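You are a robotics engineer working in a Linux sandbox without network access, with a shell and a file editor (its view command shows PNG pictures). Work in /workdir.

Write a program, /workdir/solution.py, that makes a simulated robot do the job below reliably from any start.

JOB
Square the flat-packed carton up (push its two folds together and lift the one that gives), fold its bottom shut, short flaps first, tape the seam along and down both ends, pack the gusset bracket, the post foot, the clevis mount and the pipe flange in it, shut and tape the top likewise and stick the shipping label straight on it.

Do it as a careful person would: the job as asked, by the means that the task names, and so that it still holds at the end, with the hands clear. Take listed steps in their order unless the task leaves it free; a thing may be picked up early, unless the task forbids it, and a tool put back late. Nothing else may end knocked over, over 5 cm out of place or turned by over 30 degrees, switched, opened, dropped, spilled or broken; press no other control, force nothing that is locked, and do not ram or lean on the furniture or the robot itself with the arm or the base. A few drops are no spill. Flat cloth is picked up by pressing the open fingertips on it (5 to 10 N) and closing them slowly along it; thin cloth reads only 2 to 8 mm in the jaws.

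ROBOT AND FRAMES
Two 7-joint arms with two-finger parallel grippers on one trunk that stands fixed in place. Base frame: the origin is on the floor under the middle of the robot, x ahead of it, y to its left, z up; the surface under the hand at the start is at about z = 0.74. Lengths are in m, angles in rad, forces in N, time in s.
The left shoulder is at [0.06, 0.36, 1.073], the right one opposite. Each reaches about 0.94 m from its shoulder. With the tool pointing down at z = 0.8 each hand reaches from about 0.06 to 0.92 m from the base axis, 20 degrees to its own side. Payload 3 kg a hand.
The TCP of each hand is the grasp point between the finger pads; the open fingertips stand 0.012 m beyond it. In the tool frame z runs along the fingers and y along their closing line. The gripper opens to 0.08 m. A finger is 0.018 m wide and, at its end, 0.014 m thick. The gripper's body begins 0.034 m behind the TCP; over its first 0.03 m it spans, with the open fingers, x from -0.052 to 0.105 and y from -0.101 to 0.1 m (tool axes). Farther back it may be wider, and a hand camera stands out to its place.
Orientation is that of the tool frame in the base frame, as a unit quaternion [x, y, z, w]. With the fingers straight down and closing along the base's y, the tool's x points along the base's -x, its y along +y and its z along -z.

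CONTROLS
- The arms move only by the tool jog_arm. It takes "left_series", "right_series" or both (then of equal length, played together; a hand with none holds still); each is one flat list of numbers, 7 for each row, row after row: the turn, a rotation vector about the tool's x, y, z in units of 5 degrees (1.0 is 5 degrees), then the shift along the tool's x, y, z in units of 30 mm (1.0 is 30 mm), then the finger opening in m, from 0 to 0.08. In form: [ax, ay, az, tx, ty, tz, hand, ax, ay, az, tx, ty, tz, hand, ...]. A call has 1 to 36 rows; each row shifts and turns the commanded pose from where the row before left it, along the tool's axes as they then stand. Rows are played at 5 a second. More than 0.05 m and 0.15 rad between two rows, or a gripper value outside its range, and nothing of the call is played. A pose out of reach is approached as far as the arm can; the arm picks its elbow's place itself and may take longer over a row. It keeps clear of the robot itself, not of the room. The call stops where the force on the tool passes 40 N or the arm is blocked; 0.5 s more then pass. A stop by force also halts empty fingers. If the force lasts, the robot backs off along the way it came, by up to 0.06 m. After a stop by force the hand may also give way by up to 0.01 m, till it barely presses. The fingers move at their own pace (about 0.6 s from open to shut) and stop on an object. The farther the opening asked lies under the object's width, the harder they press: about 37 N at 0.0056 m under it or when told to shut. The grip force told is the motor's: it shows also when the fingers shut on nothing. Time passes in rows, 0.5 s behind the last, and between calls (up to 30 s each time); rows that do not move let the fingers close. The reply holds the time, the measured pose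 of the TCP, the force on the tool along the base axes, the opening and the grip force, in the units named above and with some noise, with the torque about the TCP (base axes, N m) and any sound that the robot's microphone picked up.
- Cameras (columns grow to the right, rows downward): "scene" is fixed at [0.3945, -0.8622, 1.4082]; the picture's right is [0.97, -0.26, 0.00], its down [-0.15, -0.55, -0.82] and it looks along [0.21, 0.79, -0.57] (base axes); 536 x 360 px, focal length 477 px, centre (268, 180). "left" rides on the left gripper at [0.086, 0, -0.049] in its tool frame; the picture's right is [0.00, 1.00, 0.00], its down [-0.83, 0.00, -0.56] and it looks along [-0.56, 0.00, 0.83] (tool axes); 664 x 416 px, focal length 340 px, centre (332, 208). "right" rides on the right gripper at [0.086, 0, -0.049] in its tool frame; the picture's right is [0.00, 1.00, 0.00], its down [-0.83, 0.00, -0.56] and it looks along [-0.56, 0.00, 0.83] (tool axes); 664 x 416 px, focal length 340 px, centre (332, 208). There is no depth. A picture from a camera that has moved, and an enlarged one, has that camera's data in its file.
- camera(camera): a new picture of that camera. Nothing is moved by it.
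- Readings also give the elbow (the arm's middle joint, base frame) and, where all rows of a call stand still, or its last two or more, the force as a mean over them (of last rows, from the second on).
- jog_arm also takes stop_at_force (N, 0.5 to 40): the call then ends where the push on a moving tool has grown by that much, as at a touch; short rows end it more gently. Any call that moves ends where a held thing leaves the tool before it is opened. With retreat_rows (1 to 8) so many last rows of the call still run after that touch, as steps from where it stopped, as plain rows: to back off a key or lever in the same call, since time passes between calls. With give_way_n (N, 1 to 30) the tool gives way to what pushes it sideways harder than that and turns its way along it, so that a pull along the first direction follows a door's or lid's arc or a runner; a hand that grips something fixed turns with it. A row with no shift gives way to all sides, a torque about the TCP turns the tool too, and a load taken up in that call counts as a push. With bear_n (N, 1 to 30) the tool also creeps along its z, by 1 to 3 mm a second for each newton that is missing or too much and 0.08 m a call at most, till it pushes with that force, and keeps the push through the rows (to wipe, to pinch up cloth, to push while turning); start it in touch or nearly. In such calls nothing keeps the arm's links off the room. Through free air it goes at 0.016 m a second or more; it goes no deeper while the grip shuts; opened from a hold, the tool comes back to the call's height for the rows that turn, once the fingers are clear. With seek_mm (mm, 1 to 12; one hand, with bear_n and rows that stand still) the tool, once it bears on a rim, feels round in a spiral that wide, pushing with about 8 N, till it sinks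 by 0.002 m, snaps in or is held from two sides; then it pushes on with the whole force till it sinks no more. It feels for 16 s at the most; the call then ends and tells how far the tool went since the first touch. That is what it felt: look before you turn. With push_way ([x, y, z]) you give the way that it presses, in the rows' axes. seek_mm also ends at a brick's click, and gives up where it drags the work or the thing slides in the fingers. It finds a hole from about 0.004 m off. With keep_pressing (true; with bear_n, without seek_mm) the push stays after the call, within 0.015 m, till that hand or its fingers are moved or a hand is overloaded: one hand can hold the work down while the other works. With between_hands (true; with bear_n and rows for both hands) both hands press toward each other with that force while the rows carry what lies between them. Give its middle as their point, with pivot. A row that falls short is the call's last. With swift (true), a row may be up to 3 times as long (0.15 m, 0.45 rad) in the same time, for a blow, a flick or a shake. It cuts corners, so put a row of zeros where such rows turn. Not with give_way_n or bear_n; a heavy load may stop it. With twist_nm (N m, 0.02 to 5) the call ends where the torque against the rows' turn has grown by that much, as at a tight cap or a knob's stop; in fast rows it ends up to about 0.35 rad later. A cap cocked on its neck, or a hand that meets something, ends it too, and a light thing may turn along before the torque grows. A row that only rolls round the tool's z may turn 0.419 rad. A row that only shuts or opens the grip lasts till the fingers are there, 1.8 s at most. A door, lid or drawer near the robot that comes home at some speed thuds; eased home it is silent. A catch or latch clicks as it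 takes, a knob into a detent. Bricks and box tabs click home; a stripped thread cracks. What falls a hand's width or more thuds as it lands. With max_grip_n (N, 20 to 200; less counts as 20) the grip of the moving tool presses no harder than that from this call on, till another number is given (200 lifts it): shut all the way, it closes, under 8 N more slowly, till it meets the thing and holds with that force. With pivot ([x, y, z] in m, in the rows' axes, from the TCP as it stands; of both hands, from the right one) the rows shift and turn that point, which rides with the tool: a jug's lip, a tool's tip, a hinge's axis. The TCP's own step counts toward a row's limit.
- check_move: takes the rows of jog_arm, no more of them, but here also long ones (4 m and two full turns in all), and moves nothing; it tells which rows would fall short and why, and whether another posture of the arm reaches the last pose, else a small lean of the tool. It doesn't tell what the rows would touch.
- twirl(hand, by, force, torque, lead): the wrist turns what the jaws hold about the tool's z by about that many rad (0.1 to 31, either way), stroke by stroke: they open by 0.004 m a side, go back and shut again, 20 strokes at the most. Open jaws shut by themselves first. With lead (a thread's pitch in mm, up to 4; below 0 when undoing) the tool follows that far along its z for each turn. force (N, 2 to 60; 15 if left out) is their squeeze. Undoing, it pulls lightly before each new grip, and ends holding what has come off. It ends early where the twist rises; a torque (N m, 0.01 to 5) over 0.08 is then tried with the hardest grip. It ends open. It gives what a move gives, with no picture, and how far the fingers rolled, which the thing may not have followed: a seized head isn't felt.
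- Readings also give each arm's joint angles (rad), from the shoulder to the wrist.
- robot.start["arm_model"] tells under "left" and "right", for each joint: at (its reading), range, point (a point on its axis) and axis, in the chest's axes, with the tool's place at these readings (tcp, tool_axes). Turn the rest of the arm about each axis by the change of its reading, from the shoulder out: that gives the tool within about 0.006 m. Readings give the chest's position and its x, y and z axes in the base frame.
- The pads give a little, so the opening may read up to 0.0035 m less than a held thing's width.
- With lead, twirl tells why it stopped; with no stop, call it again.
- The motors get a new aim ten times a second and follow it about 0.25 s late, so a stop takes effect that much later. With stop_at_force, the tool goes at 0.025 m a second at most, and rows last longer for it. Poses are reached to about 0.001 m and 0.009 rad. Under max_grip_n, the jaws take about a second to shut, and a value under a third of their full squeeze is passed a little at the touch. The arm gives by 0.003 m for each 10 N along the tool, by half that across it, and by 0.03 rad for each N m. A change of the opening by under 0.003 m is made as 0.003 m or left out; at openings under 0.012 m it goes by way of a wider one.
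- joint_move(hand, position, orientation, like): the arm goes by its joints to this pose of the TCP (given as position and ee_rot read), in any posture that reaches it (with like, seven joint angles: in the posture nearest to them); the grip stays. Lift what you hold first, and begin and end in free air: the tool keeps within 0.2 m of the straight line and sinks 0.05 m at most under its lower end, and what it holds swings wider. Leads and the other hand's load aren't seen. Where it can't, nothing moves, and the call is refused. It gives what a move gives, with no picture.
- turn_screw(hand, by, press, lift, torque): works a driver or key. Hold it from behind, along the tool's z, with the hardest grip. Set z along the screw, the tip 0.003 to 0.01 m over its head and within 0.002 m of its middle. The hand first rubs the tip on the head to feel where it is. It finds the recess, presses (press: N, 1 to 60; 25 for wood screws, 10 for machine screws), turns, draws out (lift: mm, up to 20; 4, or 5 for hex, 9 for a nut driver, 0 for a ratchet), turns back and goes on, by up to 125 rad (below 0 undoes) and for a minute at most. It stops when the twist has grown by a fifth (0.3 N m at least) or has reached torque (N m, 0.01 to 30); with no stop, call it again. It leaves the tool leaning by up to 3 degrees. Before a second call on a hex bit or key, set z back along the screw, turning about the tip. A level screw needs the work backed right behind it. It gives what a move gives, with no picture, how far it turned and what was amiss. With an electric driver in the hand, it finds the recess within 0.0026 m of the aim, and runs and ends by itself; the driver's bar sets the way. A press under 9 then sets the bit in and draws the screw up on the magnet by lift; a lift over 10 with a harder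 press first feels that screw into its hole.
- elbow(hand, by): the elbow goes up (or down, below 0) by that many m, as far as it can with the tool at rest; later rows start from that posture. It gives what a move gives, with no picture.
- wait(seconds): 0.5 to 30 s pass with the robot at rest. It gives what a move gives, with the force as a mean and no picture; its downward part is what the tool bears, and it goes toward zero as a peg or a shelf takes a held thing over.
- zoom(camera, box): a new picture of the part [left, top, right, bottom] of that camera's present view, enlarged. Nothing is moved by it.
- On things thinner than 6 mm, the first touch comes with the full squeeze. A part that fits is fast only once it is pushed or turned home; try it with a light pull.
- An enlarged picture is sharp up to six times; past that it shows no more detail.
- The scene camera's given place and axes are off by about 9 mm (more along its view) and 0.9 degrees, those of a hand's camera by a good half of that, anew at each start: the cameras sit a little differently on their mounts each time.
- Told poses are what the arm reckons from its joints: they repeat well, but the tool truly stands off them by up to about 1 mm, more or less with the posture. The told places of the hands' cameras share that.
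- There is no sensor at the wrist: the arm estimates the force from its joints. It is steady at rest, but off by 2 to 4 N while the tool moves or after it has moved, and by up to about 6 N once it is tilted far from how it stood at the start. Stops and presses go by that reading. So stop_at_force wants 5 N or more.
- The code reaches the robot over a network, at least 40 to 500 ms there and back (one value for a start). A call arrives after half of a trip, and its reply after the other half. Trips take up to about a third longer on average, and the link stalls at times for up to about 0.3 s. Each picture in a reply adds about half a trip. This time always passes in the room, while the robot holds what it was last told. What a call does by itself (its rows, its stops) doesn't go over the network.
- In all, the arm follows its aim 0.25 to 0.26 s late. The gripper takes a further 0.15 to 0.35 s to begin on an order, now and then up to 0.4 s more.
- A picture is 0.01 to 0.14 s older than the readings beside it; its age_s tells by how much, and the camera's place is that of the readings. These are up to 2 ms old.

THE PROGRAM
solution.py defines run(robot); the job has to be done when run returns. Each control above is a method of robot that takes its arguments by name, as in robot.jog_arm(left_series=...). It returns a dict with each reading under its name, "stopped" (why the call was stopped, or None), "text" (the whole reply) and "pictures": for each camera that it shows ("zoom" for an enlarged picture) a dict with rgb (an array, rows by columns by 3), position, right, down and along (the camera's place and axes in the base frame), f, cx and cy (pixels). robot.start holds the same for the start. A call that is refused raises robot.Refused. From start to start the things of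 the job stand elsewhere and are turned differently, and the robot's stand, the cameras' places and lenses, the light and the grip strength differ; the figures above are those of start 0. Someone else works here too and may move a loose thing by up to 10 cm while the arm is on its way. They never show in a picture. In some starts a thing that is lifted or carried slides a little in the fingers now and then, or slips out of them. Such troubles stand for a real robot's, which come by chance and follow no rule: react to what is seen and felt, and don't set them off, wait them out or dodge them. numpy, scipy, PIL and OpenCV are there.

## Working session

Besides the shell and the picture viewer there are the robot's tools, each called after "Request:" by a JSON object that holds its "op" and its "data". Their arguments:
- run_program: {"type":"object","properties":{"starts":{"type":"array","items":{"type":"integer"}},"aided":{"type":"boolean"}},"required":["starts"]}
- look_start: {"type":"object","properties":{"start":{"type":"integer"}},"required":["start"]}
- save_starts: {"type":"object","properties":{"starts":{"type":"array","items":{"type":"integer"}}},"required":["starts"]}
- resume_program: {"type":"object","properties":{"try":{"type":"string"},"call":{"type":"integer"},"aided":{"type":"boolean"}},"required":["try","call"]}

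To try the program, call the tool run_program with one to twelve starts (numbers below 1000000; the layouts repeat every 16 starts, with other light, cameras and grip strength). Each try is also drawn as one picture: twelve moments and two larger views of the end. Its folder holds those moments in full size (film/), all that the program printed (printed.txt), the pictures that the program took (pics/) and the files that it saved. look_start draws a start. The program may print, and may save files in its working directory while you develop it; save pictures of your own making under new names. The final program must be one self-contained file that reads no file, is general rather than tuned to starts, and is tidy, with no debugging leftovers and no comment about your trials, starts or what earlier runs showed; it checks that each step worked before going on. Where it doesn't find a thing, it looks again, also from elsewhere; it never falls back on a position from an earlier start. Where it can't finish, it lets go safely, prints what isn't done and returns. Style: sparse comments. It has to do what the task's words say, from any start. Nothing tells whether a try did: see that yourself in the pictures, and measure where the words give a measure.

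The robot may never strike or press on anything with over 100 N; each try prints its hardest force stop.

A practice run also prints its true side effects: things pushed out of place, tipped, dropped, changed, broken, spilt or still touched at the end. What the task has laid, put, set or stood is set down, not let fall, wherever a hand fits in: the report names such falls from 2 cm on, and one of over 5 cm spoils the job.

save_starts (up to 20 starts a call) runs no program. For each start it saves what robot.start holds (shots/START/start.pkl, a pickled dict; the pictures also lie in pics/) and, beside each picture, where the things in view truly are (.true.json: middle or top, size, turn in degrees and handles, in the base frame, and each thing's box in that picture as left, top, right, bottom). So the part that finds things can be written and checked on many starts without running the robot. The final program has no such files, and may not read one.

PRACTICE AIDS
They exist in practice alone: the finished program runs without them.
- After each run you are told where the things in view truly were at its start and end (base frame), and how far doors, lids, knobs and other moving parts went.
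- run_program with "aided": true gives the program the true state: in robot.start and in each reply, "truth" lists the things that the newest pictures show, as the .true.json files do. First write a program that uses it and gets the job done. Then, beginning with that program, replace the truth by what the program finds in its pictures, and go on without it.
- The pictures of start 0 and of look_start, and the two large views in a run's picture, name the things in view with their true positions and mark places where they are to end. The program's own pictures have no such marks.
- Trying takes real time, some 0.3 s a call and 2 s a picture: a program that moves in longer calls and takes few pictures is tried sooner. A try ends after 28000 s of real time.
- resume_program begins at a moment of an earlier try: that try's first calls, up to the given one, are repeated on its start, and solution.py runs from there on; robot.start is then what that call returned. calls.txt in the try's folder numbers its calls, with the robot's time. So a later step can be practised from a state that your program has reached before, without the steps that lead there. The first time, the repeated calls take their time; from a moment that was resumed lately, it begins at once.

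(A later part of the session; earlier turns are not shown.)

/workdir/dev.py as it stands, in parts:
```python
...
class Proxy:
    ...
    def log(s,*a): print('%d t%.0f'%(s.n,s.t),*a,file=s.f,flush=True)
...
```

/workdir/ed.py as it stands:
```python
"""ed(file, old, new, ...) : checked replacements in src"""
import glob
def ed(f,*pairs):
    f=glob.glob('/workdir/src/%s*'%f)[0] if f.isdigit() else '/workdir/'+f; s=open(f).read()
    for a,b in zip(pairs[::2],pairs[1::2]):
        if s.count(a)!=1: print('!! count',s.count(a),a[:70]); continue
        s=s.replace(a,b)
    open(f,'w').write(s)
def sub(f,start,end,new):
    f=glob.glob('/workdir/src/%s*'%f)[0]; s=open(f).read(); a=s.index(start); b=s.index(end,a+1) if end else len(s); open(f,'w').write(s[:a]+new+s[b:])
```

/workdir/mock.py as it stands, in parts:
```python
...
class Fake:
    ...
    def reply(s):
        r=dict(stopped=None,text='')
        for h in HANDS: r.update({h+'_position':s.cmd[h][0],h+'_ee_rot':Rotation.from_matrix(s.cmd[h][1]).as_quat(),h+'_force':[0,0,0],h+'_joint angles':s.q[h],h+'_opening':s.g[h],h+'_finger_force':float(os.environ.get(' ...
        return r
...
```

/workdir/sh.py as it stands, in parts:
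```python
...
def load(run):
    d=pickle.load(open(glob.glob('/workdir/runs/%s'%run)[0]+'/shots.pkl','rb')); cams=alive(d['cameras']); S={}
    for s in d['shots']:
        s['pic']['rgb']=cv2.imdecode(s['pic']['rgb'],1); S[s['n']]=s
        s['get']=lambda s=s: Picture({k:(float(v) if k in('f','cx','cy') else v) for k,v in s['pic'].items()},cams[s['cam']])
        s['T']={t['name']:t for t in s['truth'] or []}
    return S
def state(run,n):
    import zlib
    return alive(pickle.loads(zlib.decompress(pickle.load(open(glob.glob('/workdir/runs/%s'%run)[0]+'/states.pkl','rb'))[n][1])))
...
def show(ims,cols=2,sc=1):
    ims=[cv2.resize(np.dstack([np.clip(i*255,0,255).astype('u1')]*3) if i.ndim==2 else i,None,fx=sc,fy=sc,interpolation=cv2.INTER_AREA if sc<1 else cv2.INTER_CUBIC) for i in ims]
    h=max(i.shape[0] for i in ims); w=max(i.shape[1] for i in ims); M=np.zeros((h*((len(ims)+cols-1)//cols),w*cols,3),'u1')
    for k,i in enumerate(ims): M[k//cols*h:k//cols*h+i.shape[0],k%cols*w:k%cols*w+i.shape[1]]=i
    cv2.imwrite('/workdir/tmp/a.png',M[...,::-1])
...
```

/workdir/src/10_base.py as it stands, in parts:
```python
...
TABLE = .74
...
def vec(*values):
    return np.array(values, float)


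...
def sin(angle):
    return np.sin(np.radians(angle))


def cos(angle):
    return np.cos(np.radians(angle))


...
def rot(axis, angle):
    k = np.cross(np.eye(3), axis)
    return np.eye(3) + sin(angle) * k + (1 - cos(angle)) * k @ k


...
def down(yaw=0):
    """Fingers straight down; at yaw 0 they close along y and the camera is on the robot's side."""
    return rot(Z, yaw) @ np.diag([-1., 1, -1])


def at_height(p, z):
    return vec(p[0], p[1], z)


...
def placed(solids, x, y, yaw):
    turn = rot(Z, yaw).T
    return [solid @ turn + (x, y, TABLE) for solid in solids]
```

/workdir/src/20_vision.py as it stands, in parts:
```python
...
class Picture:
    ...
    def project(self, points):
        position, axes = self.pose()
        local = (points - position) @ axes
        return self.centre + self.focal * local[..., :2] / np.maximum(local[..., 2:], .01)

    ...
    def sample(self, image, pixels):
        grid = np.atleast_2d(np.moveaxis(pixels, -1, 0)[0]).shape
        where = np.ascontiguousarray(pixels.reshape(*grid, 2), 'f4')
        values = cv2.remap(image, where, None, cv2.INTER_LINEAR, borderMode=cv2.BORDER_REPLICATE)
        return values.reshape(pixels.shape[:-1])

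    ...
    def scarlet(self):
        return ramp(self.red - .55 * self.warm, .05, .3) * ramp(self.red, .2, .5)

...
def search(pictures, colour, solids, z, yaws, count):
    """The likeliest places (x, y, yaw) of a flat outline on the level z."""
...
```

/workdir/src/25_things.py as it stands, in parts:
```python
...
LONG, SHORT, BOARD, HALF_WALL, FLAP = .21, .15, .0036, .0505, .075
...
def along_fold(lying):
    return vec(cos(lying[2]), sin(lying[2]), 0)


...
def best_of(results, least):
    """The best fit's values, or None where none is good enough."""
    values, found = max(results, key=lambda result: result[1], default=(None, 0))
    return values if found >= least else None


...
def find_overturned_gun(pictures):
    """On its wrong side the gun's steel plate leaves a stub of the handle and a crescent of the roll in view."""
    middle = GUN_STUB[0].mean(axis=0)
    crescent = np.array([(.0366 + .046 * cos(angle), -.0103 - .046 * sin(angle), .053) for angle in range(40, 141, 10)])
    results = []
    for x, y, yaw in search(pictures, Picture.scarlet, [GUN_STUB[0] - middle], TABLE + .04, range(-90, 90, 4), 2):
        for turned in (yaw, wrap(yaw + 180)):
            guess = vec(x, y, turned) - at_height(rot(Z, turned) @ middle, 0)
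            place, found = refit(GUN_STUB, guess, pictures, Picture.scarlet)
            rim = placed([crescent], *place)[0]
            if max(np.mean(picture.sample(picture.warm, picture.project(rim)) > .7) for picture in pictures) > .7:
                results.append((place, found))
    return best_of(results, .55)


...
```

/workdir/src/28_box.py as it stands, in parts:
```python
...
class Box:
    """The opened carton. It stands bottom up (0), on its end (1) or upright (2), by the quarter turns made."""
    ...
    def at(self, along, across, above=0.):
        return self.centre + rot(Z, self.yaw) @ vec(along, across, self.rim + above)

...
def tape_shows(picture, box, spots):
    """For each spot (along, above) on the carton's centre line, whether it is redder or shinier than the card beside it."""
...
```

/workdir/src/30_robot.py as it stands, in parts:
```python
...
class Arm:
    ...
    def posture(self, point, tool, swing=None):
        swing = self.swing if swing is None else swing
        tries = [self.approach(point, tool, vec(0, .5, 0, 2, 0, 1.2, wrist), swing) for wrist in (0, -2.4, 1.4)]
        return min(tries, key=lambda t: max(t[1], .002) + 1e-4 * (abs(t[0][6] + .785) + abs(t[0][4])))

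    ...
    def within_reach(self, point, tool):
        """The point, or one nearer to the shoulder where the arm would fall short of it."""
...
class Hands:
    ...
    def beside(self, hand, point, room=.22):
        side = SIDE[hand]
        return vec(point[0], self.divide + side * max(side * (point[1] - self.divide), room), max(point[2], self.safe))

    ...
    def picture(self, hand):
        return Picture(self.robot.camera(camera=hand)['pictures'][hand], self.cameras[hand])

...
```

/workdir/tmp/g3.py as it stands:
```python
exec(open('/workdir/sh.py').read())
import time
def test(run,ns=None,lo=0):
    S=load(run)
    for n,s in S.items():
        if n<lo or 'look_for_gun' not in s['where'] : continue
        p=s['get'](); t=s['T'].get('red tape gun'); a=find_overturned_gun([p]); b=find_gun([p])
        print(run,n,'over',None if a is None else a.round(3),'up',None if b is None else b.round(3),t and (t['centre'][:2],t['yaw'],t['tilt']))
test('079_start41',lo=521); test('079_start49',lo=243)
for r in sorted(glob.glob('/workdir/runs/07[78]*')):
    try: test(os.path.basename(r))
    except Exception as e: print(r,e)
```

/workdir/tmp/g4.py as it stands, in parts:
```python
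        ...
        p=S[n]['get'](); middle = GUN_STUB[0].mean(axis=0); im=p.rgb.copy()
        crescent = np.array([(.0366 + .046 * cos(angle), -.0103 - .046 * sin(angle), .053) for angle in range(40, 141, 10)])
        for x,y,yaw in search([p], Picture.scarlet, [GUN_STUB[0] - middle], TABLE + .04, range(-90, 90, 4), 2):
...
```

View /workdir/tmp/a.png

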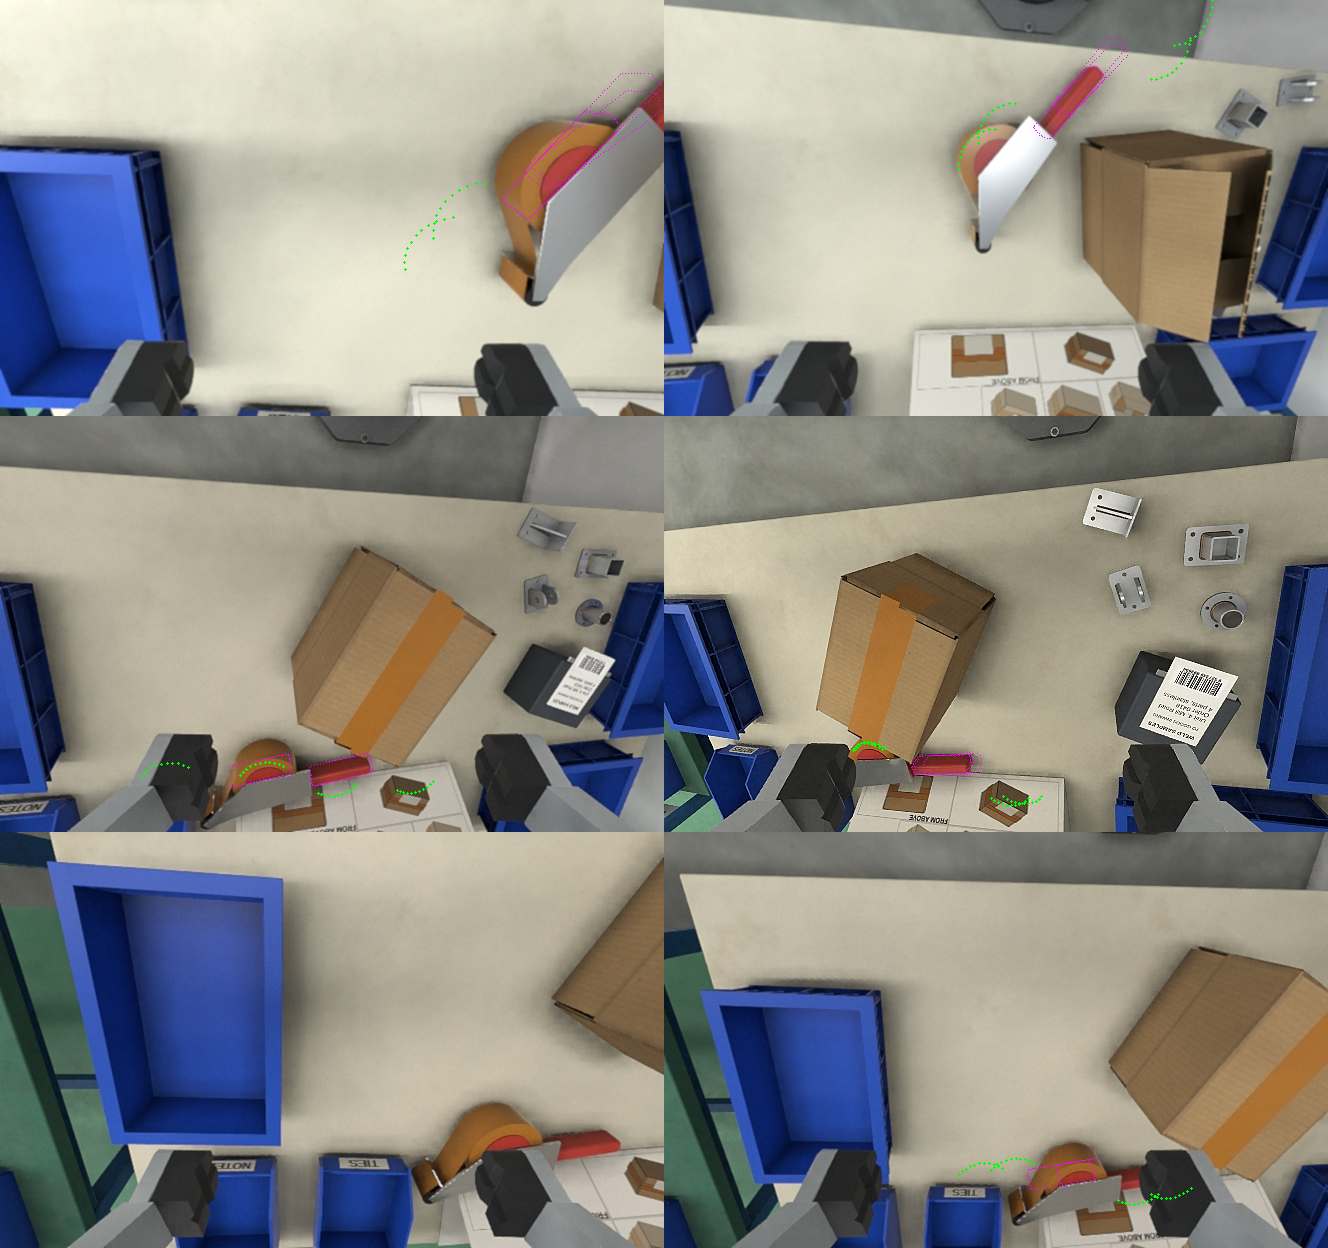

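```bash
cd /workdir && cat > tmp/e1.py <<'E'
exec(open('/workdir/ed.py').read())
ed('25',"a crescent of the roll in view","a crescent of the hub in view",
"(.0366 + .046 * cos(angle), -.0103 - .046 * sin(angle), .053) for angle in range(40, 141, 10)","(.0366 + .025 * cos(angle), -.0103 - .025 * sin(angle), .053) for angle in range(55, 126, 10)",
"""            rim = placed([crescent], *place)[0]
            if max(np.mean(picture.sample(picture.warm, picture.project(rim)) > .7) for picture in pictures) > .7:
""","""            hub = placed([crescent], *place)[0]
            if max(np.median(picture.sample(picture.scarlet(), picture.project(hub))) for picture in pictures) > .3:
""","return best_of(results, .55)","return best_of(results, .5)")
E
python3 tmp/e1.py; python3 tmp/g3.py | grep -v "over None up None None" | cut -c1-120 | awk 'NR<4||NR>11'; tail -22 runs/079_start43/log.txt | cut -c1-190; echo; tail -24 runs/079_start62/log.txt | cut -c1-190
```

```text
079_start41 531 over [  0.832  -0.403 -80.73 ] up None ([0.831, -0.392], -83.0, 176)
079_start41 537 over [  0.831  -0.402 -79.978] up None ([0.831, -0.392], -83.0, 176)
079_start41 540 over [  0.832  -0.406 -79.329] up None ([0.831, -0.392], -83.0, 176)
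079_start49 287 over [  0.877  -0.276 -79.687] up None None
079_start49 290 over [  0.874  -0.276 -81.446] up None None
079_start49 307 over [  0.878  -0.275 -79.462] up None None
079_start49 310 over [  0.874  -0.276 -81.266] up None None
077_start12 214 over None up None ([0.491, -0.184], -37.0, 176)
077_start12 227 over [  0.491  -0.189 -39.124] up None None
077_start12 230 over [  0.492  -0.181 -38.515] up None None
077_start12 243 over [ 0.562 -0.438 14.983] up None ([0.561, -0.439], 16.0, 176)
077_start12 247 over [ 0.56  -0.437 16.897] up None ([0.561, -0.439], 16.0, 176)
078_start12 214 over None up None ([0.491, -0.184], -37.0, 176)
078_start12 218 over [  0.482  -0.181 -37.19 ] up None None
078_start12 230 over [ 0.553 -0.438 13.681] up None ([0.553, -0.439], 15.0, 176)
078_start12 248 over None up [ 0.59  -0.448 13.75 ] ([0.59, -0.449], 14.0, 0)
078_start12 260 over None up [ 0.565 -0.439 16.202] ([0.564, -0.439], 17.0, 0)
547 t1046 park clevis mount
547 t1046 tug clevis mount
547 t1046 !! tug there is no room to grip the clevis mount
547 t1046 !! park there is no room to grip the clevis mount
547 t1046 !! pack_part there is no room to grip the clevis mount
551 t1054  inside 0.469
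558 t1068 look_for_parts 0.44900000000000023 {'clev': ([0.672, -0.002], [-1.0, -1.0])}
558 t1068 pack_part clevis mount
558 t1068 park clevis mount
558 t1068 tug clevis mount
558 t1068 !! tug there is no room to grip the clevis mount
558 t1068 !! park there is no room to grip the clevis mount
558 t1068 !! pack_part there is no room to grip the clevis mount
562 t1077  inside 0.472
569 t1090 look_for_parts 0.44900000000000023 {'clev': ([0.672, -0.002], [-1.0, -1.0])}
569 t1090 pack_part clevis mount
569 t1090 park clevis mount
569 t1090 tug clevis mount
569 t1090 !! tug there is no room to grip the clevis mount
569 t1090 !! park there is no room to grip the clevis mount
569 t1090 !! pack_part there is no room to grip the clevis mount
570 t1095 STOPPED there is no room to grip the clevis mount

36 t52 park clevis mount
36 t52 take_part clevis mount [-180.      0.      0.      0.02]
43 t61  took clevis mount opening 0.0277 [0.83] (array([ 1., -1., 17.]), -106.0, 0, 2)
58 t80 look_at_lying [  0.54   -0.02  -90.053   2.302] [0.99] | C[ 0.54  -0.125  0.742] y-90 t0 lw:2 rw:2 
58 t80 slide_flat
75 t112 look_at_lying [  0.473  -0.042 -70.923   2.206] [0.99] | C[ 0.507 -0.142  0.742] y-71 t0 lw:2 
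75 t112 slide_flat
92 t141 look_at_lying [  0.446  -0.054 -61.482   2.006] [0.99] | C[ 0.496 -0.146  0.742] y-61 t0 lw:2 
92 t141 slide_flat
109 t172 look_at_lying [  0.433  -0.063 -56.613   1.984] [0.98] | C[ 0.491 -0.151  0.742] y-56 t0 lw:2 
109 t172 unfold
127 t208 look_at_lying [  0.439  -0.068 -56.859  31.255] [0.92] | C[ 0.496 -0.157  0.742] y-57 t0 bw:149 lw:31 
127 t208 stand_up
129 t210 !! stand_up the right arm finds no way
136 t216 look_at_lying [  0.439  -0.068 -56.834  31.204] [0.95] | C[ 0.496 -0.157  0.742] y-57 t0 bw:149 lw:31 
136 t216 stand_up
138 t219 !! stand_up the right arm finds no way
145 t225 look_at_lying [  0.439  -0.068 -56.837  31.19 ] [0.94] | C[ 0.496 -0.157  0.742] y-57 t0 bw:149 lw:31 
145 t225 stand_up
147 t227 !! stand_up the right arm finds no way
154 t233 look_at_lying [  0.438  -0.068 -56.807  31.118] [0.95] | C[ 0.496 -0.157  0.742] y-57 t0 bw:149 lw:31 
154 t233 stand_up
156 t236 !! stand_up the right arm finds no way
156 t236 STOPPED the right arm finds no way
```

View /workdir/runs/079_start43/film.png

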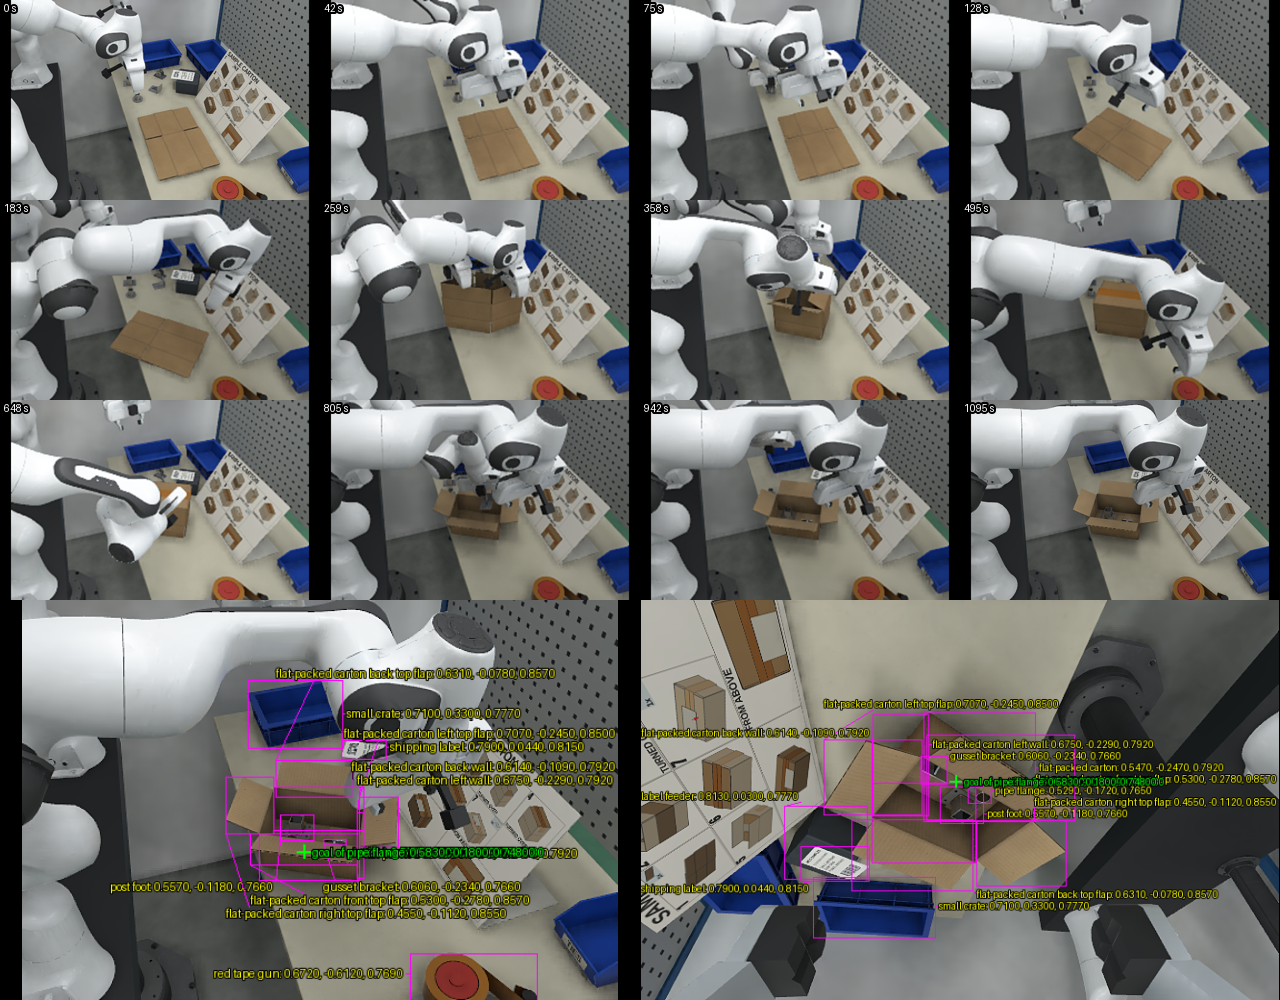

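```bash
cd /workdir && cat > tmp/g5.py <<'E'
exec(open('/workdir/sh.py').read())
j=state('079_start62',127); h=j.hands; arm=h.arms['right']; print(j.opening_place,j.lying,j.gun,j.edge,h.divide,h.aim['right'][0],h.reply['right_joint angles'])
def pose(lying):
    _,_,yaw,corner=lying
    along, depth = along_fold(lying), rot(Z, yaw) @ Y
    point = (at_height(lying, TABLE + 1.5 * BOARD + SHORT * sin(corner) + .012) + along * (SHORT * cos(corner) + LONG / 2 - .04) - depth * (HALF_WALL + .055))
    return point,depth,rot(Z, yaw) @ rot(X, 62) @ down()
for lying in (j.lying,vec(.39,-.075,-40,31),vec(.41,-.07,-48,31)):
  point,depth,axes=pose(lying); print('point',point.round(3))
  for p in (h.beside('right',point-.05*depth),at_height(point-.05*depth,1.05),point-.05*depth,point):
    print(p.round(3),[(s,round(arm.posture(p,axes,s)[1],4)) for s in (25,45,65)],arm.posture(p,axes)[0].round(2),arm.within_reach(p,axes).round(3))
print(arm.limits.T)
E
python3 tmp/g5.py; sed -n 126,131p runs/079_start62/calls.txt; grep -h "look_at_lying" runs/07[69]*/log.txt | cut -c1-70 | awk '{print $1,$5,$6,$7,$8}' | tr '\n' ';' | cut -c1-3000
```

```text
[  0.39        -0.09780623 -40.        ] [  0.4386155   -0.06845654 -56.85914216  31.25455117] [ 0.56347909 -0.52280623  4.17404815] 0.34700000000000014 -0.18 [ 0.58605826 -0.52222671  1.13539149] [-1.775, 0.394, 1.611, 1.861, -0.25, 1.361, -1.836]
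point [ 0.456 -0.288  0.835]
[ 0.414 -0.4    1.07 ] [(25, np.float64(0.0123)), (45, np.float64(0.0001)), (65, np.float64(0.0699))] [ 0.14 -0.96 -0.44  3.04  1.14  0.42 -0.23] [ 0.255 -0.382  1.07 ]
[ 0.414 -0.315  1.05 ] [(25, np.float64(0.0002)), (45, np.float64(0.0377)), (65, np.float64(0.0005))] [ 0.62 -0.91 -0.46  2.99  1.88  0.04 -0.75] [ 0.414 -0.315  1.05 ]
[ 0.414 -0.315  0.835] [(25, np.float64(0.0)), (45, np.float64(0.0)), (65, np.float64(0.1241))] [-1.56  0.44  1.26  2.89  2.38  0.7  -1.83] [ 0.414 -0.315  0.835]
[ 0.456 -0.288  0.835] [(25, np.float64(0.0001)), (45, np.float64(0.1852)), (65, np.float64(0.1449))] [-1.3   0.47  1.15  2.77  2.52  0.68 -1.85] [ 0.456 -0.288  0.835]
point [ 0.47  -0.28   0.835]
[ 0.438 -0.4    1.07 ] [(25, np.float64(0.0)), (45, np.float64(0.0)), (65, np.float64(0.0))] [ 0.18 -0.73 -0.6   2.87  1.    0.76 -0.38] [ 0.438 -0.4    1.07 ]
[ 0.438 -0.319  1.05 ] [(25, np.float64(0.0001)), (45, np.float64(0.0)), (65, np.float64(0.0049))] [ 0.47 -0.78 -0.57  2.96  1.23  0.46 -0.43] [ 0.438 -0.319  1.05 ]
[ 0.438 -0.319  0.835] [(25, np.float64(0.0002)), (45, np.float64(0.0001)), (65, np.float64(0.0004))] [-1.44  0.47  1.16  2.77  1.89  0.62 -1.54] [ 0.438 -0.319  0.835]
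[ 0.47  -0.28   0.835] [(25, np.float64(0.0)), (45, np.float64(0.0)), (65, np.float64(0.0002))] [-1.21  0.49  1.08  2.68  2.05  0.61 -1.59] [ 0.47  -0.28   0.835]
point [ 0.461 -0.284  0.835]
[ 0.424 -0.4    1.07 ] [(25, np.float64(0.0002)), (45, np.float64(0.0001)), (65, np.float64(0.0071))] [ 0.12 -0.84 -0.51  2.97  1.06  0.62 -0.32] [ 0.424 -0.4    1.07 ]
[ 0.424 -0.318  1.05 ] [(25, np.float64(0.0)), (45, np.float64(0.0616)), (65, np.float64(0.0002))] [ 0.51 -0.89 -0.5   3.03  1.4   0.27 -0.43] [ 0.424 -0.318  1.05 ]
[ 0.424 -0.318  0.835] [(25, np.float64(0.0)), (45, np.float64(0.0001)), (65, np.float64(0.0001))] [-1.51  0.45  1.22  2.83  2.13  0.65 -1.69] [ 0.424 -0.318  0.835]
[ 0.461 -0.284  0.835] [(25, np.float64(0.0)), (45, np.float64(0.0)), (65, np.float64(0.0001))] [-1.26  0.48  1.12  2.73  2.28  0.63 -1.72] [ 0.461 -0.284  0.835]
[[-2.86234 -1.72788 -2.86234  0.10472 -2.86234 -0.57596 -3.64774]
 [ 2.86234  1.72788  2.86234  3.03687  2.86234  3.12414  2.07694]]
126 207.9 s camera
127 208.0 s camera
128 210.1 s jog_arm
129 211.4 s joint_move
130 212.4 s jog_arm
131 212.4 s camera
75 0.641 -0.07 -90.102 2.331];92 0.491 -0.099 -61.348 2.234];109 0.447 -0.128 -47.413 1.792];126 0.436 -0.139 -43.199 1.765];144 0.438 -0.142 -43.417 32.657];71 0.677 -0.04 -102.111 1.858];88 0.437 -0.106 -56.547 1.825];105 0.401 -0.137 -44.041 1.749];123 0.404 -0.14 -43.819 32.441];85 0.743 -0.039 -98.401 1.933];102 0.581 -0.073 -67.547 2.415];119 0.544 -0.093 -56.615 2.17;136 0.534 -0.099 -53.136 1.998];154 0.535 -0.103 -53.552 32.236];74 0.608 -0.06 -90.565 2.217];91 0.454 -0.052 -61.53 2.089];108 0.412 -0.078 -48.543 1.971];125 0.402 -0.087 -44.318 1.959];143 0.407 -0.093 -44.256 31.876];70 0.685 -0.085 -80.536 2.506];87 0.559 -0.126 -60.583 2.653];104 0.536 -0.138 -54.833 2.672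];121 0.533 -0.141 -53.526 2.665];139 0.536 -0.144 -53.961 32.813];58 0.651 -0.085 -74.278 2.15;75 0.497 -0.106 -51.395 2.059];92 0.485 -0.113 -48.359 1.882];110 0.487 -0.118 -48.519 31.286];58 0.632 -0.07 -88.816 2.274];75 0.491 -0.115 -62.481 1.982];92 0.454 -0.141 -50.012 1.919];109 0.445 -0.148 -47.306 1.934];127 0.448 -0.151 -47.341 32.486];57 0.629 -0.114 -90.708 2.089];74 0.516 -0.108 -70.93 2.112];91 0.474 -0.126 -58.946 1.946];108 0.455 -0.137 -52.215 1.962];126 0.458 -0.14 -52.155 32.765];44 0.469 0.019 -78.468 2.139];61 0.411 0.004 -48.994 1.814];77 0.403 -0.003 -45.031 1.905];92 0.418 0.015 -53.316 6.214];108 0.392 -0.013 -40.429 2.665];125 0.398 -0.016 -40.565 30.468];58 0.644 -0.039 -92.441 2.118];75 0.45 -0.042 -59.966 1.907];92 0.415 -0.066 -49.954 1.798];109 0.403 -0.078 -44.491 1.77;127 0.408 -0.081 -44.37 32.777];75 0.54 -0.02 -90.067 1.975];92 0.408 -0.08 -47.645 1.762];109 0.394 -0.096 -41.169 1.824];127 0.397 -0.1 -41.332 32.839];58 0.641 -0.065 -114.484 1.855];75 0.471 -0.016 -69.857 1.783];91 0.404 -0.054 -45.418 1.94;108 0.408 -0.058 -45.318 32.299];89 0.743 -0.039 -98.389 2.053];106 0.576 -0.076 -65.717 2.433];123 0.547 -0.09 -57.676 2.165];140 0.534 -0.1 -52.98 2.11;158 0.534 -0.105 -53.303 32.418];57 0.685 -0.085 -80.507 2.466];74 0.562 -0.125 -61.279 3.034];91 0.538 -0.137 -55.005 2.81;108 0.532 -0.141 -53.656 2.574];126 0.534 -0.144 -53.943 32.593];75 0.632 -0.069 -88.853 2.174];92 0.48 -0.119 -60.039 2.005];109 0.443 -0.144 -48.59 1.908];126 0.434 -0.152 -44.917 1.891];144 0.436 -0.157 -44.981 32.443];57 0.629 -0.114 -90.694 1.929];74 0.469 -0.128 -55.718 1.866];91 0.443 -0.146 -47.195 1.666];108 0.434 -0.157 -43.637 1.82;126 0.437 -0.159 -43.797 32.973];44 0.469 0.02 -78.45 2.004];61 0.396 -0.01 -42.465 1.875];78 0.402 -0.014 -42.472 30.419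];58 0.64 -0.065 -114.45 1.879];75 0.474 -0.015 -70.43 1.864];91 0.406 -0.052 -46.154 1.824];107 0.395 -0.062 -41.656 1.741];124 0.402 -0.068 -41.498 31.43;30 0.703 0.066 -106.827 1.951];46 0.464 0.02 -64.882 2.193];62 0.423 -0.008 -52.449 2.07;78 0.405 -0.022 -46.08 2.089];92 0.404 -0.021 -46.025 2.056];108 0.397 -0.03 -42.709 2.05;125 0.4 -0.034 -42.664 31.934];86 0.689 -0.07 -90.05 2.114];103 0.51 -0.119 -56.486 1.979];120 0.481 -0.14 -47.605 1.937];138 0.483 -0.144 -47.872 32.459];58 0.638 -0.069 -
```

```bash
cd /workdir && sed -n 3,18p runs/079_start49/log.txt | cut -c1-170; echo; grep -n -B4 -A6 "40 N" runs/079_start51/log.txt | cut -c1-170 | head -24; for s in 34 44 43; do echo == $s; cat runs/079_start$s/printed.txt | head -5 | cut -c1-100; grep -n "run_tape" runs/079_start$s/log.txt; done; cat src/28_box.py | sed -n 95,131p; sed -n 40,80p src/25_things.py
```

```text
22 t29 survey 0.4040000000000002 {'post': ([0.492, 0.255], [1.0, -1.0]), 'clev': ([0.549, 0.153], [-0.0, -2.0]), 'pipe': ([0.582, 0.274], [0.0, -1.0]), 'guss': ([0.438, 0
30 t41 look_at_lying [   0.703    0.066 -106.827    1.951] [1.0] | C[ 0.672 -0.034  0.742] y-107 t0 lw:2 
30 t41 slide_flat
46 t73 look_at_lying [  0.464   0.02  -64.882   2.193] [0.99] | C[ 0.508 -0.075  0.742] y-65 t0 lw:2 
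46 t73 slide_flat
62 t106 look_at_lying [  0.423  -0.008 -52.449   2.07 ] [1.0] | C[ 0.487 -0.09   0.742] y-52 t0 lw:2 
62 t106 slide_flat
78 t129 look_at_lying [  0.405  -0.022 -46.08    2.089] [0.99] | C[ 0.478 -0.097  0.742] y-46 t0 lw:2 
78 t129 unfold
84 t141   > stopped in row 3 (left hand): passed its limit at 40 N 
84 t141 !! unfold stopped in row 3 (left hand): the force on the tool passed its limit at 40 N (the readings are from after the stop); the commanded pose is now the measu
92 t152 look_at_lying [  0.404  -0.021 -46.025   2.056] [1.0] | C[ 0.477 -0.095  0.742] y-46 t0 lw:2 
92 t152 slide_flat
108 t180 look_at_lying [  0.397  -0.03  -42.709   2.05 ] [1.0] | C[ 0.475 -0.1    0.742] y-43 t0 lw:2 
108 t180 unfold
125 t219 look_at_lying [  0.4    -0.034 -42.664  31.934] [0.9] | C[ 0.478 -0.104  0.742] y-43 t0 bw:148 lw:32 

5-22 t29 take_part post foot [-270.      0.      0.      0.02]
6-29 t43  took post foot opening 0.0296 [0.46] (array([ 2., -0., 19.]), -94.0, 0, 2)
7-36 t55 park clevis mount
8-36 t55 take_part clevis mount [-180.      25.       0.       0.009]
9:42 t62   > stopped in row 4 (left hand): passed its limit at 40 N 
10:42 t62 !! take_part stopped in row 4 (left hand): the force on the tool passed its limit at 40 N (the readings are from after the stop); the commanded pose is now the 
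11-42 t62  took clevis mount opening 0.0367 [0.77] (array([-8., -1., 20.]), 71.0, 0, 1)
12:42 t62 !! park stopped in row 4 (left hand): the force on the tool passed its limit at 40 N (the readings are from after the stop); the commanded pose is now the measu
13-50 t78 look_for_parts 0.4970000000000003 {'clev': ([0.7, 0.036], [-1.0, -1.0]), 'post': ([0.542, 0.091], [-1.0, -1.0]), 'pipe': ([0.702, 0.15], [-0.0, -1.0]), 'guss': 
14-50 t78 park clevis mount
15-50 t78 take_part clevis mount [-180.      25.       0.       0.009]
16-57 t95  took clevis mount opening 0.0277 [0.77] (array([-7., -2., 19.]), 71.0, 0, 2)
17-64 t105 park gusset bracket
18-64 t105 take_part gusset bracket [-180.      0.      0.      0.02]
== 34
Trying again: what was held has left the fingers
Trying again: the tape does not go down both ends
Trying again: what was held has left the fingers
43:273 t494 run_tape
65:340 t647 run_tape
136:607 t1154 run_tape
== 44
Trying again: the tape does not go down both ends
29:193 t354 run_tape
51:261 t500 run_tape
110:501 t962 run_tape
124:516 t1000   Q run_tape right [-1.49 -0.41  2.32  2.91  2.82  1.79 -0.92]
== 43
Trying again: the tape does not go down both ends
Trying again: what was held has left the fingers
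Trying again: there is no room to grip the clevis mount
Trying again: there is no room to grip the clevis mount
Trying again: there is no room to grip the clevis mount
33:222 t410 run_tape
55:289 t556 run_tape
    samples = np.array([picture.sample(image, pixels) for image in (picture.red, picture.light, picture.warm)])
    red, light, warm = np.median(samples[..., :3], axis=2) - np.median(samples[..., 3:], axis=2)
    return (red + .15 * np.clip(light, 0, .25) > .05) | (warm > .16)


def under_flap(angle, lean, out):
    """How far from the hinge the fingertips must stay for the fingers to clear the edge of a spread flap."""
    wedge = -angle - lean
    return max(out, FLAP - (.012 * cos(wedge) - .0085) / sin(wedge)) if wedge > 3 else out


def relief(crates, solids):
    """The heights of everything on the table, a little widened."""
    heights = np.where(crates, CRATE_TOP, TABLE)
    for solid in solids:
        heights = np.maximum(heights, stencil([solid], MAP[0, 0], heights.shape) * solid[:, 2].max())
    return cv2.dilate(heights, np.ones((3, 3)))


def clearance(heights):
    """How far each cell is from the nearest thing."""
    return cv2.distanceTransform((heights <= TABLE).astype('u1'), cv2.DIST_L2, 3) * CELL


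def hand_points(opening, margin=0.):
    """Points on the underside of a hand, in its tool frame."""
    across, both = np.linspace(-.1 - margin, .1 + margin, 21), vec(-1, 1)
    return np.vstack([block((-.022 - margin, 0, .022 + margin), across, [-.036]), block(both * (.033 + margin), across, (-.052, -.1)),
                      block([-.052 - margin], (-.017, 0, .017), [-.04]),
                      block((.06, .075, .09, .105 + margin), (-.022, 0, .022), (-.035, -.06, -.08)),
                      block((-.009, .009), np.outer(both, opening / 2 + vec(0, .007, .014 + margin)).ravel(), [.012]),
                      block((-.01, .01), both * (opening / 2 + .021 + margin), [-.02])])


def headroom(heights, pose, margin=.003):
    points = hand_points(pose[2], margin) @ pose[1].T + pose[0]
    return np.min(points[:, 2] - heights[cell(points)])
            for solid in carton_solids(corner, STRAIGHT, STRAIGHT)]


def plate(length, width, height):
    x, y = length / 2, width / 2
    return np.vstack([block((-x, x), (.002 - y, y - .002), (0, height)), block((.002 - x, x - .002), (-y, y), (0, height))])


def lug(y):
    rim = [(.015 * cos(a), .023 + .015 * sin(a)) for a in range(0, 181, 30)] + [(.015, 0), (-.015, 0)]
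    return np.array([(x, y + side, z) for x, z in rim for side in (-.002, .002)])


class Kind:
    """A sort of part: its solids, the turn after which it looks the same, its grip and its place in the carton.

    The hand's yaw is the part's plus `across`; `tilt` raises the hand's camera over the carton's rim."""

    def __init__(self, solids, period, grip, width, across, slot, tilt):
        self.solids, self.period, self.grip, self.width = solids, period, vec(*grip), width
        self.across, self.slot, self.tilt = across, slot, tilt
        self.radius = np.linalg.norm(np.vstack(solids)[:, :2], axis=1).max()

    def grip_pose(self, place, turn, tilt, rise, play):
        return placed([self.grip], *place)[0] + rise * Z, down(place[2] + turn) @ rot(Y, tilt), self.width + play

    def tumbled(self):
        """The sorts that the part makes when it rests on a side or on its head, gripped by its plate's edges."""
        corners = np.vstack(self.solids) - .009 * Z
        for axis, across in ((Y, 0), (X, 90))[:2 if self.period else 1]:
            heights = [-np.min(corners @ rot(axis, angle)[2]) for angle in range(360)]
            for angle in range(30, 330 if self.period == 360 else 181):
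                if heights[angle] == min(heights[angle - 10:angle + 10]):
                    solids = [solid @ rot(axis, angle).T for solid in self.solids]
                    low, high = np.vstack(solids).min(axis=0), np.vstack(solids).max(axis=0)
                    solids = [solid - at_height((low + high) / 2, low[2]) for solid in solids]
                    base = solids[0]
                    grip = .6 * base.mean(axis=0) + .4 * base[base[:, 2] > base[:, 2].max() - .005].mean(axis=0)
                    yield Kind(solids, 180, grip, np.ptp(base @ axis), across, (self.slot[0], .8 * self.slot[1]), self.tilt)
```

```bash
cd /workdir && for s in 34:43 44:29 43:33; do echo == $s; sed -n "$((${s#*:}-1)),$((${s#*:}+19))p" runs/079_start${s%:*}/log.txt | cut -c1-110 | sed 's/  > heard://' | awk '/heard|rip|snap/{printf "%s%s%s%s | ",$3,$4,$5,$6;next}{print}' ; done; cat > tmp/g6.py <<'E'
exec(open('/workdir/sh.py').read())
ims=[]
for run,n0 in (('079_start34',273),('079_start44',193),('079_start43',222)):
    S=load(run); ns=[n for n in S if n>n0+10 and 'look_at_box' in S[n]['where']][:3]
    for n in ns[1:]:
        p=S[n]['get'](); b=Box(*S[n]['box']); u,v=p.project(b.at(0,0,-.02)).astype(int); ims.append(p.rgb[max(v-100,0):v+100,max(u-130,0):u+130])
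show(ims,2,2)
E
python3 tmp/g6.py
```

```text
== 34:43
droop-10.6(array([-34.,17., | 273 t494 run_tape
276 t499   T climb [122   1 -42] shift [0 0 0] F [ 3  4 -6] [-2 -1 13] open 22.0
rip | 277 t503   T climb [117   0  19] shift [-2  0  0] F [ 0  2 -5] [-1 -2 13] open 22.0
279 t508   T press_on_top [97  0 16] shift [-2  0  0] F [ 1  2 -5] [-1 -2 12] open 22.0
280 t508   T press_on_top [97  0 15] shift [-2  0 -2] F [ 1  2 -2] [-1 -2 12] open 22.0
rip | 281 t509   T press_on_top [97  0 14] shift [-2  0 -4] F [2 2 4] [ 0 -1 12] open 22.0
rip,rip | rip,rip,rip,rip | rip | 287 t532   T press_on_wall [-119    2   -6] shift [-2  0  0] F [-4  3 -6] [ 1  0 13] open 22.0
rip,rip | snap | 291 t542 put_gun_back
304 t569   > right hand out of reach: row 4 (row 4: the arm is stretched; short by 0.011 m and 0.0 rad)
312 t580 look_at_box 0 [ 0.6339 -0.1531] [-29  89  85  83  84  85] [0.7] | C[ 0.595 -0.219  0.866] y-28 t90 bB
312 t580 shut_and_tape
331 t628 follow_box 0 [ 0.634  -0.1504] [-29  89  90  90  90  90] [0.86] | C[ 0.595 -0.22   0.866] y-28 t90 bB
331 t628 take_gun
== 44:29
droop-10.1(array([-33.,19., | 193 t354 run_tape
196 t358   T climb [122   0 -44] shift [0 0 0] F [ 5  1 -6] [-3  0 11] open 22.0
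rip | 197 t362   T climb [116   1  18] shift [-2  0  0] F [ 3  0 -6] [-3  1 12] open 22.0
199 t367   T press_on_top [96  2 14] shift [-2  0  0] F [ 3 -2 -6] [-3  1 12] open 22.0
200 t367   T press_on_top [97  2 13] shift [-2  0 -2] F [ 3  0 -3] [-3  0 12] open 22.0
rip | 201 t368   T press_on_top [97  2 13] shift [-2  0 -4] F [ 3 -1  3] [-2  1 11] open 22.0
rip,rip | rip,rip,rip,rip | rip | 207 t389   T press_on_wall [-118    2   -6] shift [-2  0  0] F [-4  0 -6] [ 1  0 11] open 22.0
208 t390   T press_on_wall [-117    2   -7] shift [1 0 0] F [-3  0 -6] [ 1  0 11] open 22.0
rip,rip | snap | 212 t399 put_gun_back
232 t433 look_at_box 0 [ 0.6048 -0.1351] [-29  89  83  82  84  85] [0.65] | C[ 0.567 -0.202  0.866] y-28 t90 b
232 t433 shut_and_tape
251 t480 follow_box 0 [ 0.6049 -0.1326] [-29  89  90  90  90  90] [0.73] | C[ 0.566 -0.204  0.866] y-28 t90 bB
251 t480 take_gun
== 43:33
droop-11.1(array([-35.,17., | 222 t410 run_tape
225 t415   T climb [121   0 -43] shift [0 0 0] F [ 5 -1 -7] [ 0  1 11] open 21.8
rip | 226 t419   T climb [116  -1  18] shift [-2  0  0] F [ 4  0 -7] [ 0  2 11] open 21.8
228 t423   T press_on_top [97 -1 15] shift [-2  0  0] F [ 4  3 -6] [ 0  2 12] open 21.8
229 t424   T press_on_top [97 -1 13] shift [-2  0 -2] F [ 4  1 -6] [ 0  2 12] open 21.8
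rip | 230 t425   T press_on_top [97 -1 13] shift [-2  0 -4] F [4 1 2] [ 1  2 11] open 21.8
rip,rip | rip,rip,rip,rip | rip | 236 t446   T press_on_wall [-118    0   -6] shift [-2  0  0] F [-1  2 -5] [-3  3 12] open 21.8
237 t447   T press_on_wall [-117    0   -6] shift [1 0 0] F [-3  1 -6] [-1  2 11] open 21.8
rip,rip | snap | 241 t457 put_gun_back
261 t490 look_at_box 0 [ 0.6075 -0.1846] [-30  89  90  90  87  86] [0.73] | C[ 0.568 -0.249  0.866] y-29 t90 b
261 t490 shut_and_tape
280 t536 follow_box 0 [ 0.6071 -0.1821] [-30  89  90  90  90  90] [0.83] | C[ 0.567 -0.251  0.866] y-29 t90 bB
280 t536 take_gun
```

View /workdir/tmp/a.png

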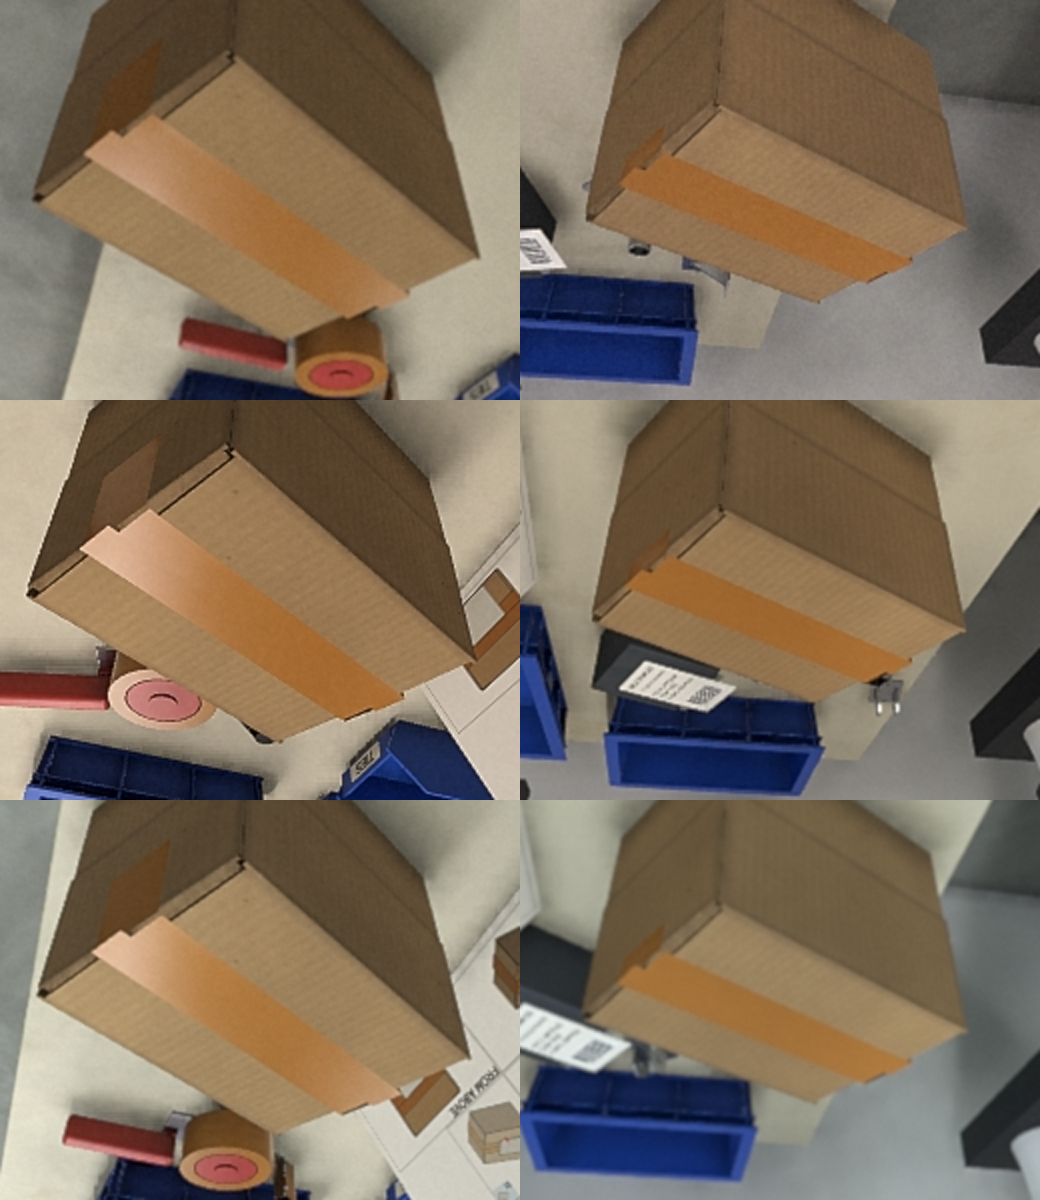

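```bash
cd /workdir && cat > tmp/far.py <<'E'
import sys,glob,re
exec(open('/workdir/sh.py').read())
for d in sorted(glob.glob('/workdir/runs/%s*'%sys.argv[1])):
    L=open(d+'/log.txt').read().split('\n'); S=load(os.path.basename(d))
    for i,l in enumerate(L):
        if l.endswith('run_tape'):
            n0=int(l.split()[0]); out=[]; grip=L[i-1].split()[-1]
            for m in L[i+1:i+30]:
                if 'press_on_top' in m or '!!' in m: break
                if 'heard' in m: out.append('%d:%s'%(int(m.split()[0])-n0,'r'*m.count('rip')+'s'*m.count('snap')))
                if ' T ' in m: out.append('[%d x%s sh%s]'%(int(m.split()[0])-n0,re.search(r'\[\s*(-?\d+)',m)[1],re.search(r'shift \[\s*(-?\d+)',m)[1]))
            ns=[n for n in S if n>n0+5 and 'look_at_box' in S[n]['where']][:3]
            length=None
            if len(ns)==3:
                n=ns[2]; p=S[n]['get'](); nxt=[k for k in S if k>n]; b=Box(*S[nxt[0]]['box']) if nxt else Box(*S[n]['box'])
                length=''.join('#' if v else '.' for v in tape_shows(p,b,[(LONG/2+BOARD,-x) for x in np.arange(.01,.061,.005)]))
                b0=Box(*S[n]['box']); 
            print(d[-7:],n0,grip,length,' '.join(out))
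E
python3 tmp/far.py 079; sed -n 84,97p src/28_box.py
```

```text
start34 273 34.8 ##......... [3 x122 sh0] 4:r [4 x117 sh-2]
start34 340 35.0 ######..... [3 x122 sh0] [4 x119 sh-1] [5 x130 sh-1] [6 x122 sh-1] 7:rr [7 x116 sh-4]
start34 607 34.7 ########### 3:r [3 x122 sh0] 4:rr [4 x118 sh-1]
start39 222 36.7 ##########. 3:r [3 x123 sh0] 4:rr [4 x117 sh0]
start39 460 36.5 ########### 3:r [3 x122 sh0] 4:r [4 x117 sh-1]
start41 259 42.2 ##########. 3:r [3 x124 sh0] 4:rr [4 x119 sh1]
start41 498 41.2 ########### 3:r [3 x122 sh0] 4:r [4 x116 sh-2]
start43 222 35.7 ###........ [3 x121 sh0] 4:r [4 x116 sh-2]
start43 289 36.1 ########### 3:r [3 x122 sh0] 4:rr [4 x117 sh-1]
start44 193 27.0 ##......... [3 x122 sh0] 4:r [4 x116 sh-2]
start44 261 27.2 ##########. 3:r [3 x123 sh0] 4:r [4 x118 sh-1]
start44 501 26.7 ########### 3:r [3 x122 sh0] 4:r [4 x116 sh-2]
start47 240 42.7 ##########. 3:r [3 x122 sh0] 4:r [4 x117 sh-2]
start47 480 43.1 ########### [3 x121 sh0] 4:r [4 x120 sh-2] 5:rr [5 x114 sh-3]
start49 221 39.0 ########### 3:r [3 x123 sh0] 4:rr [4 x118 sh-1]
start51 233 24.9 ########### 3:r [3 x123 sh0] 4:rr [4 x118 sh0]
start51 491 24.6 ########### 3:r [3 x122 sh0] 4:r [4 x116 sh-2]
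start52 223 27.5 ##########. 3:r [3 x123 sh0] 4:rr [4 x117 sh1] 6:r
start52 459 27.0 ########### 3:r [3 x123 sh0] 4:rr [4 x120 sh1]
start54 221 38.1 ##########. 3:r [3 x123 sh0] 4:rr [4 x119 sh0]
start54 483 37.7 ########### 3:r [3 x123 sh0] 4:rr [4 x118 sh0]
start56 223 27.8 ##########. [3 x122 sh0] 4:rr [4 x117 sh-2]
start56 478 28.1 ########### [3 x121 sh0] [4 x117 sh-2] [5 x127 sh-2] 6:r [6 x121 sh-2] 7:rrr [7 x113 sh-4]
            break
    if best_of(results, .6) is None:
        results = [fitted(box.turns, vec(*card_middle(pictures, box.middle), box.yaw + turn, *box.values()[3:]))
                   for box in expected[:2] for turn in (0, -45, 45)]
    return best_of(results, .6)


def tape_shows(picture, box, spots):
    """For each spot (along, above) on the carton's centre line, whether it is redder or shinier than the card beside it."""
    lanes = -.01, 0, .01, -.05, -.04, .04, .05
    pixels = picture.project(np.array([[box.at(along, across, above) for across in lanes] for along, above in spots]))
    samples = np.array([picture.sample(image, pixels) for image in (picture.red, picture.light, picture.warm)])
    red, light, warm = np.median(samples[..., :3], axis=2) - np.median(samples[..., 3:], axis=2)
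    return (red + .15 * np.clip(light, 0, .25) > .05) | (warm > .16)
```

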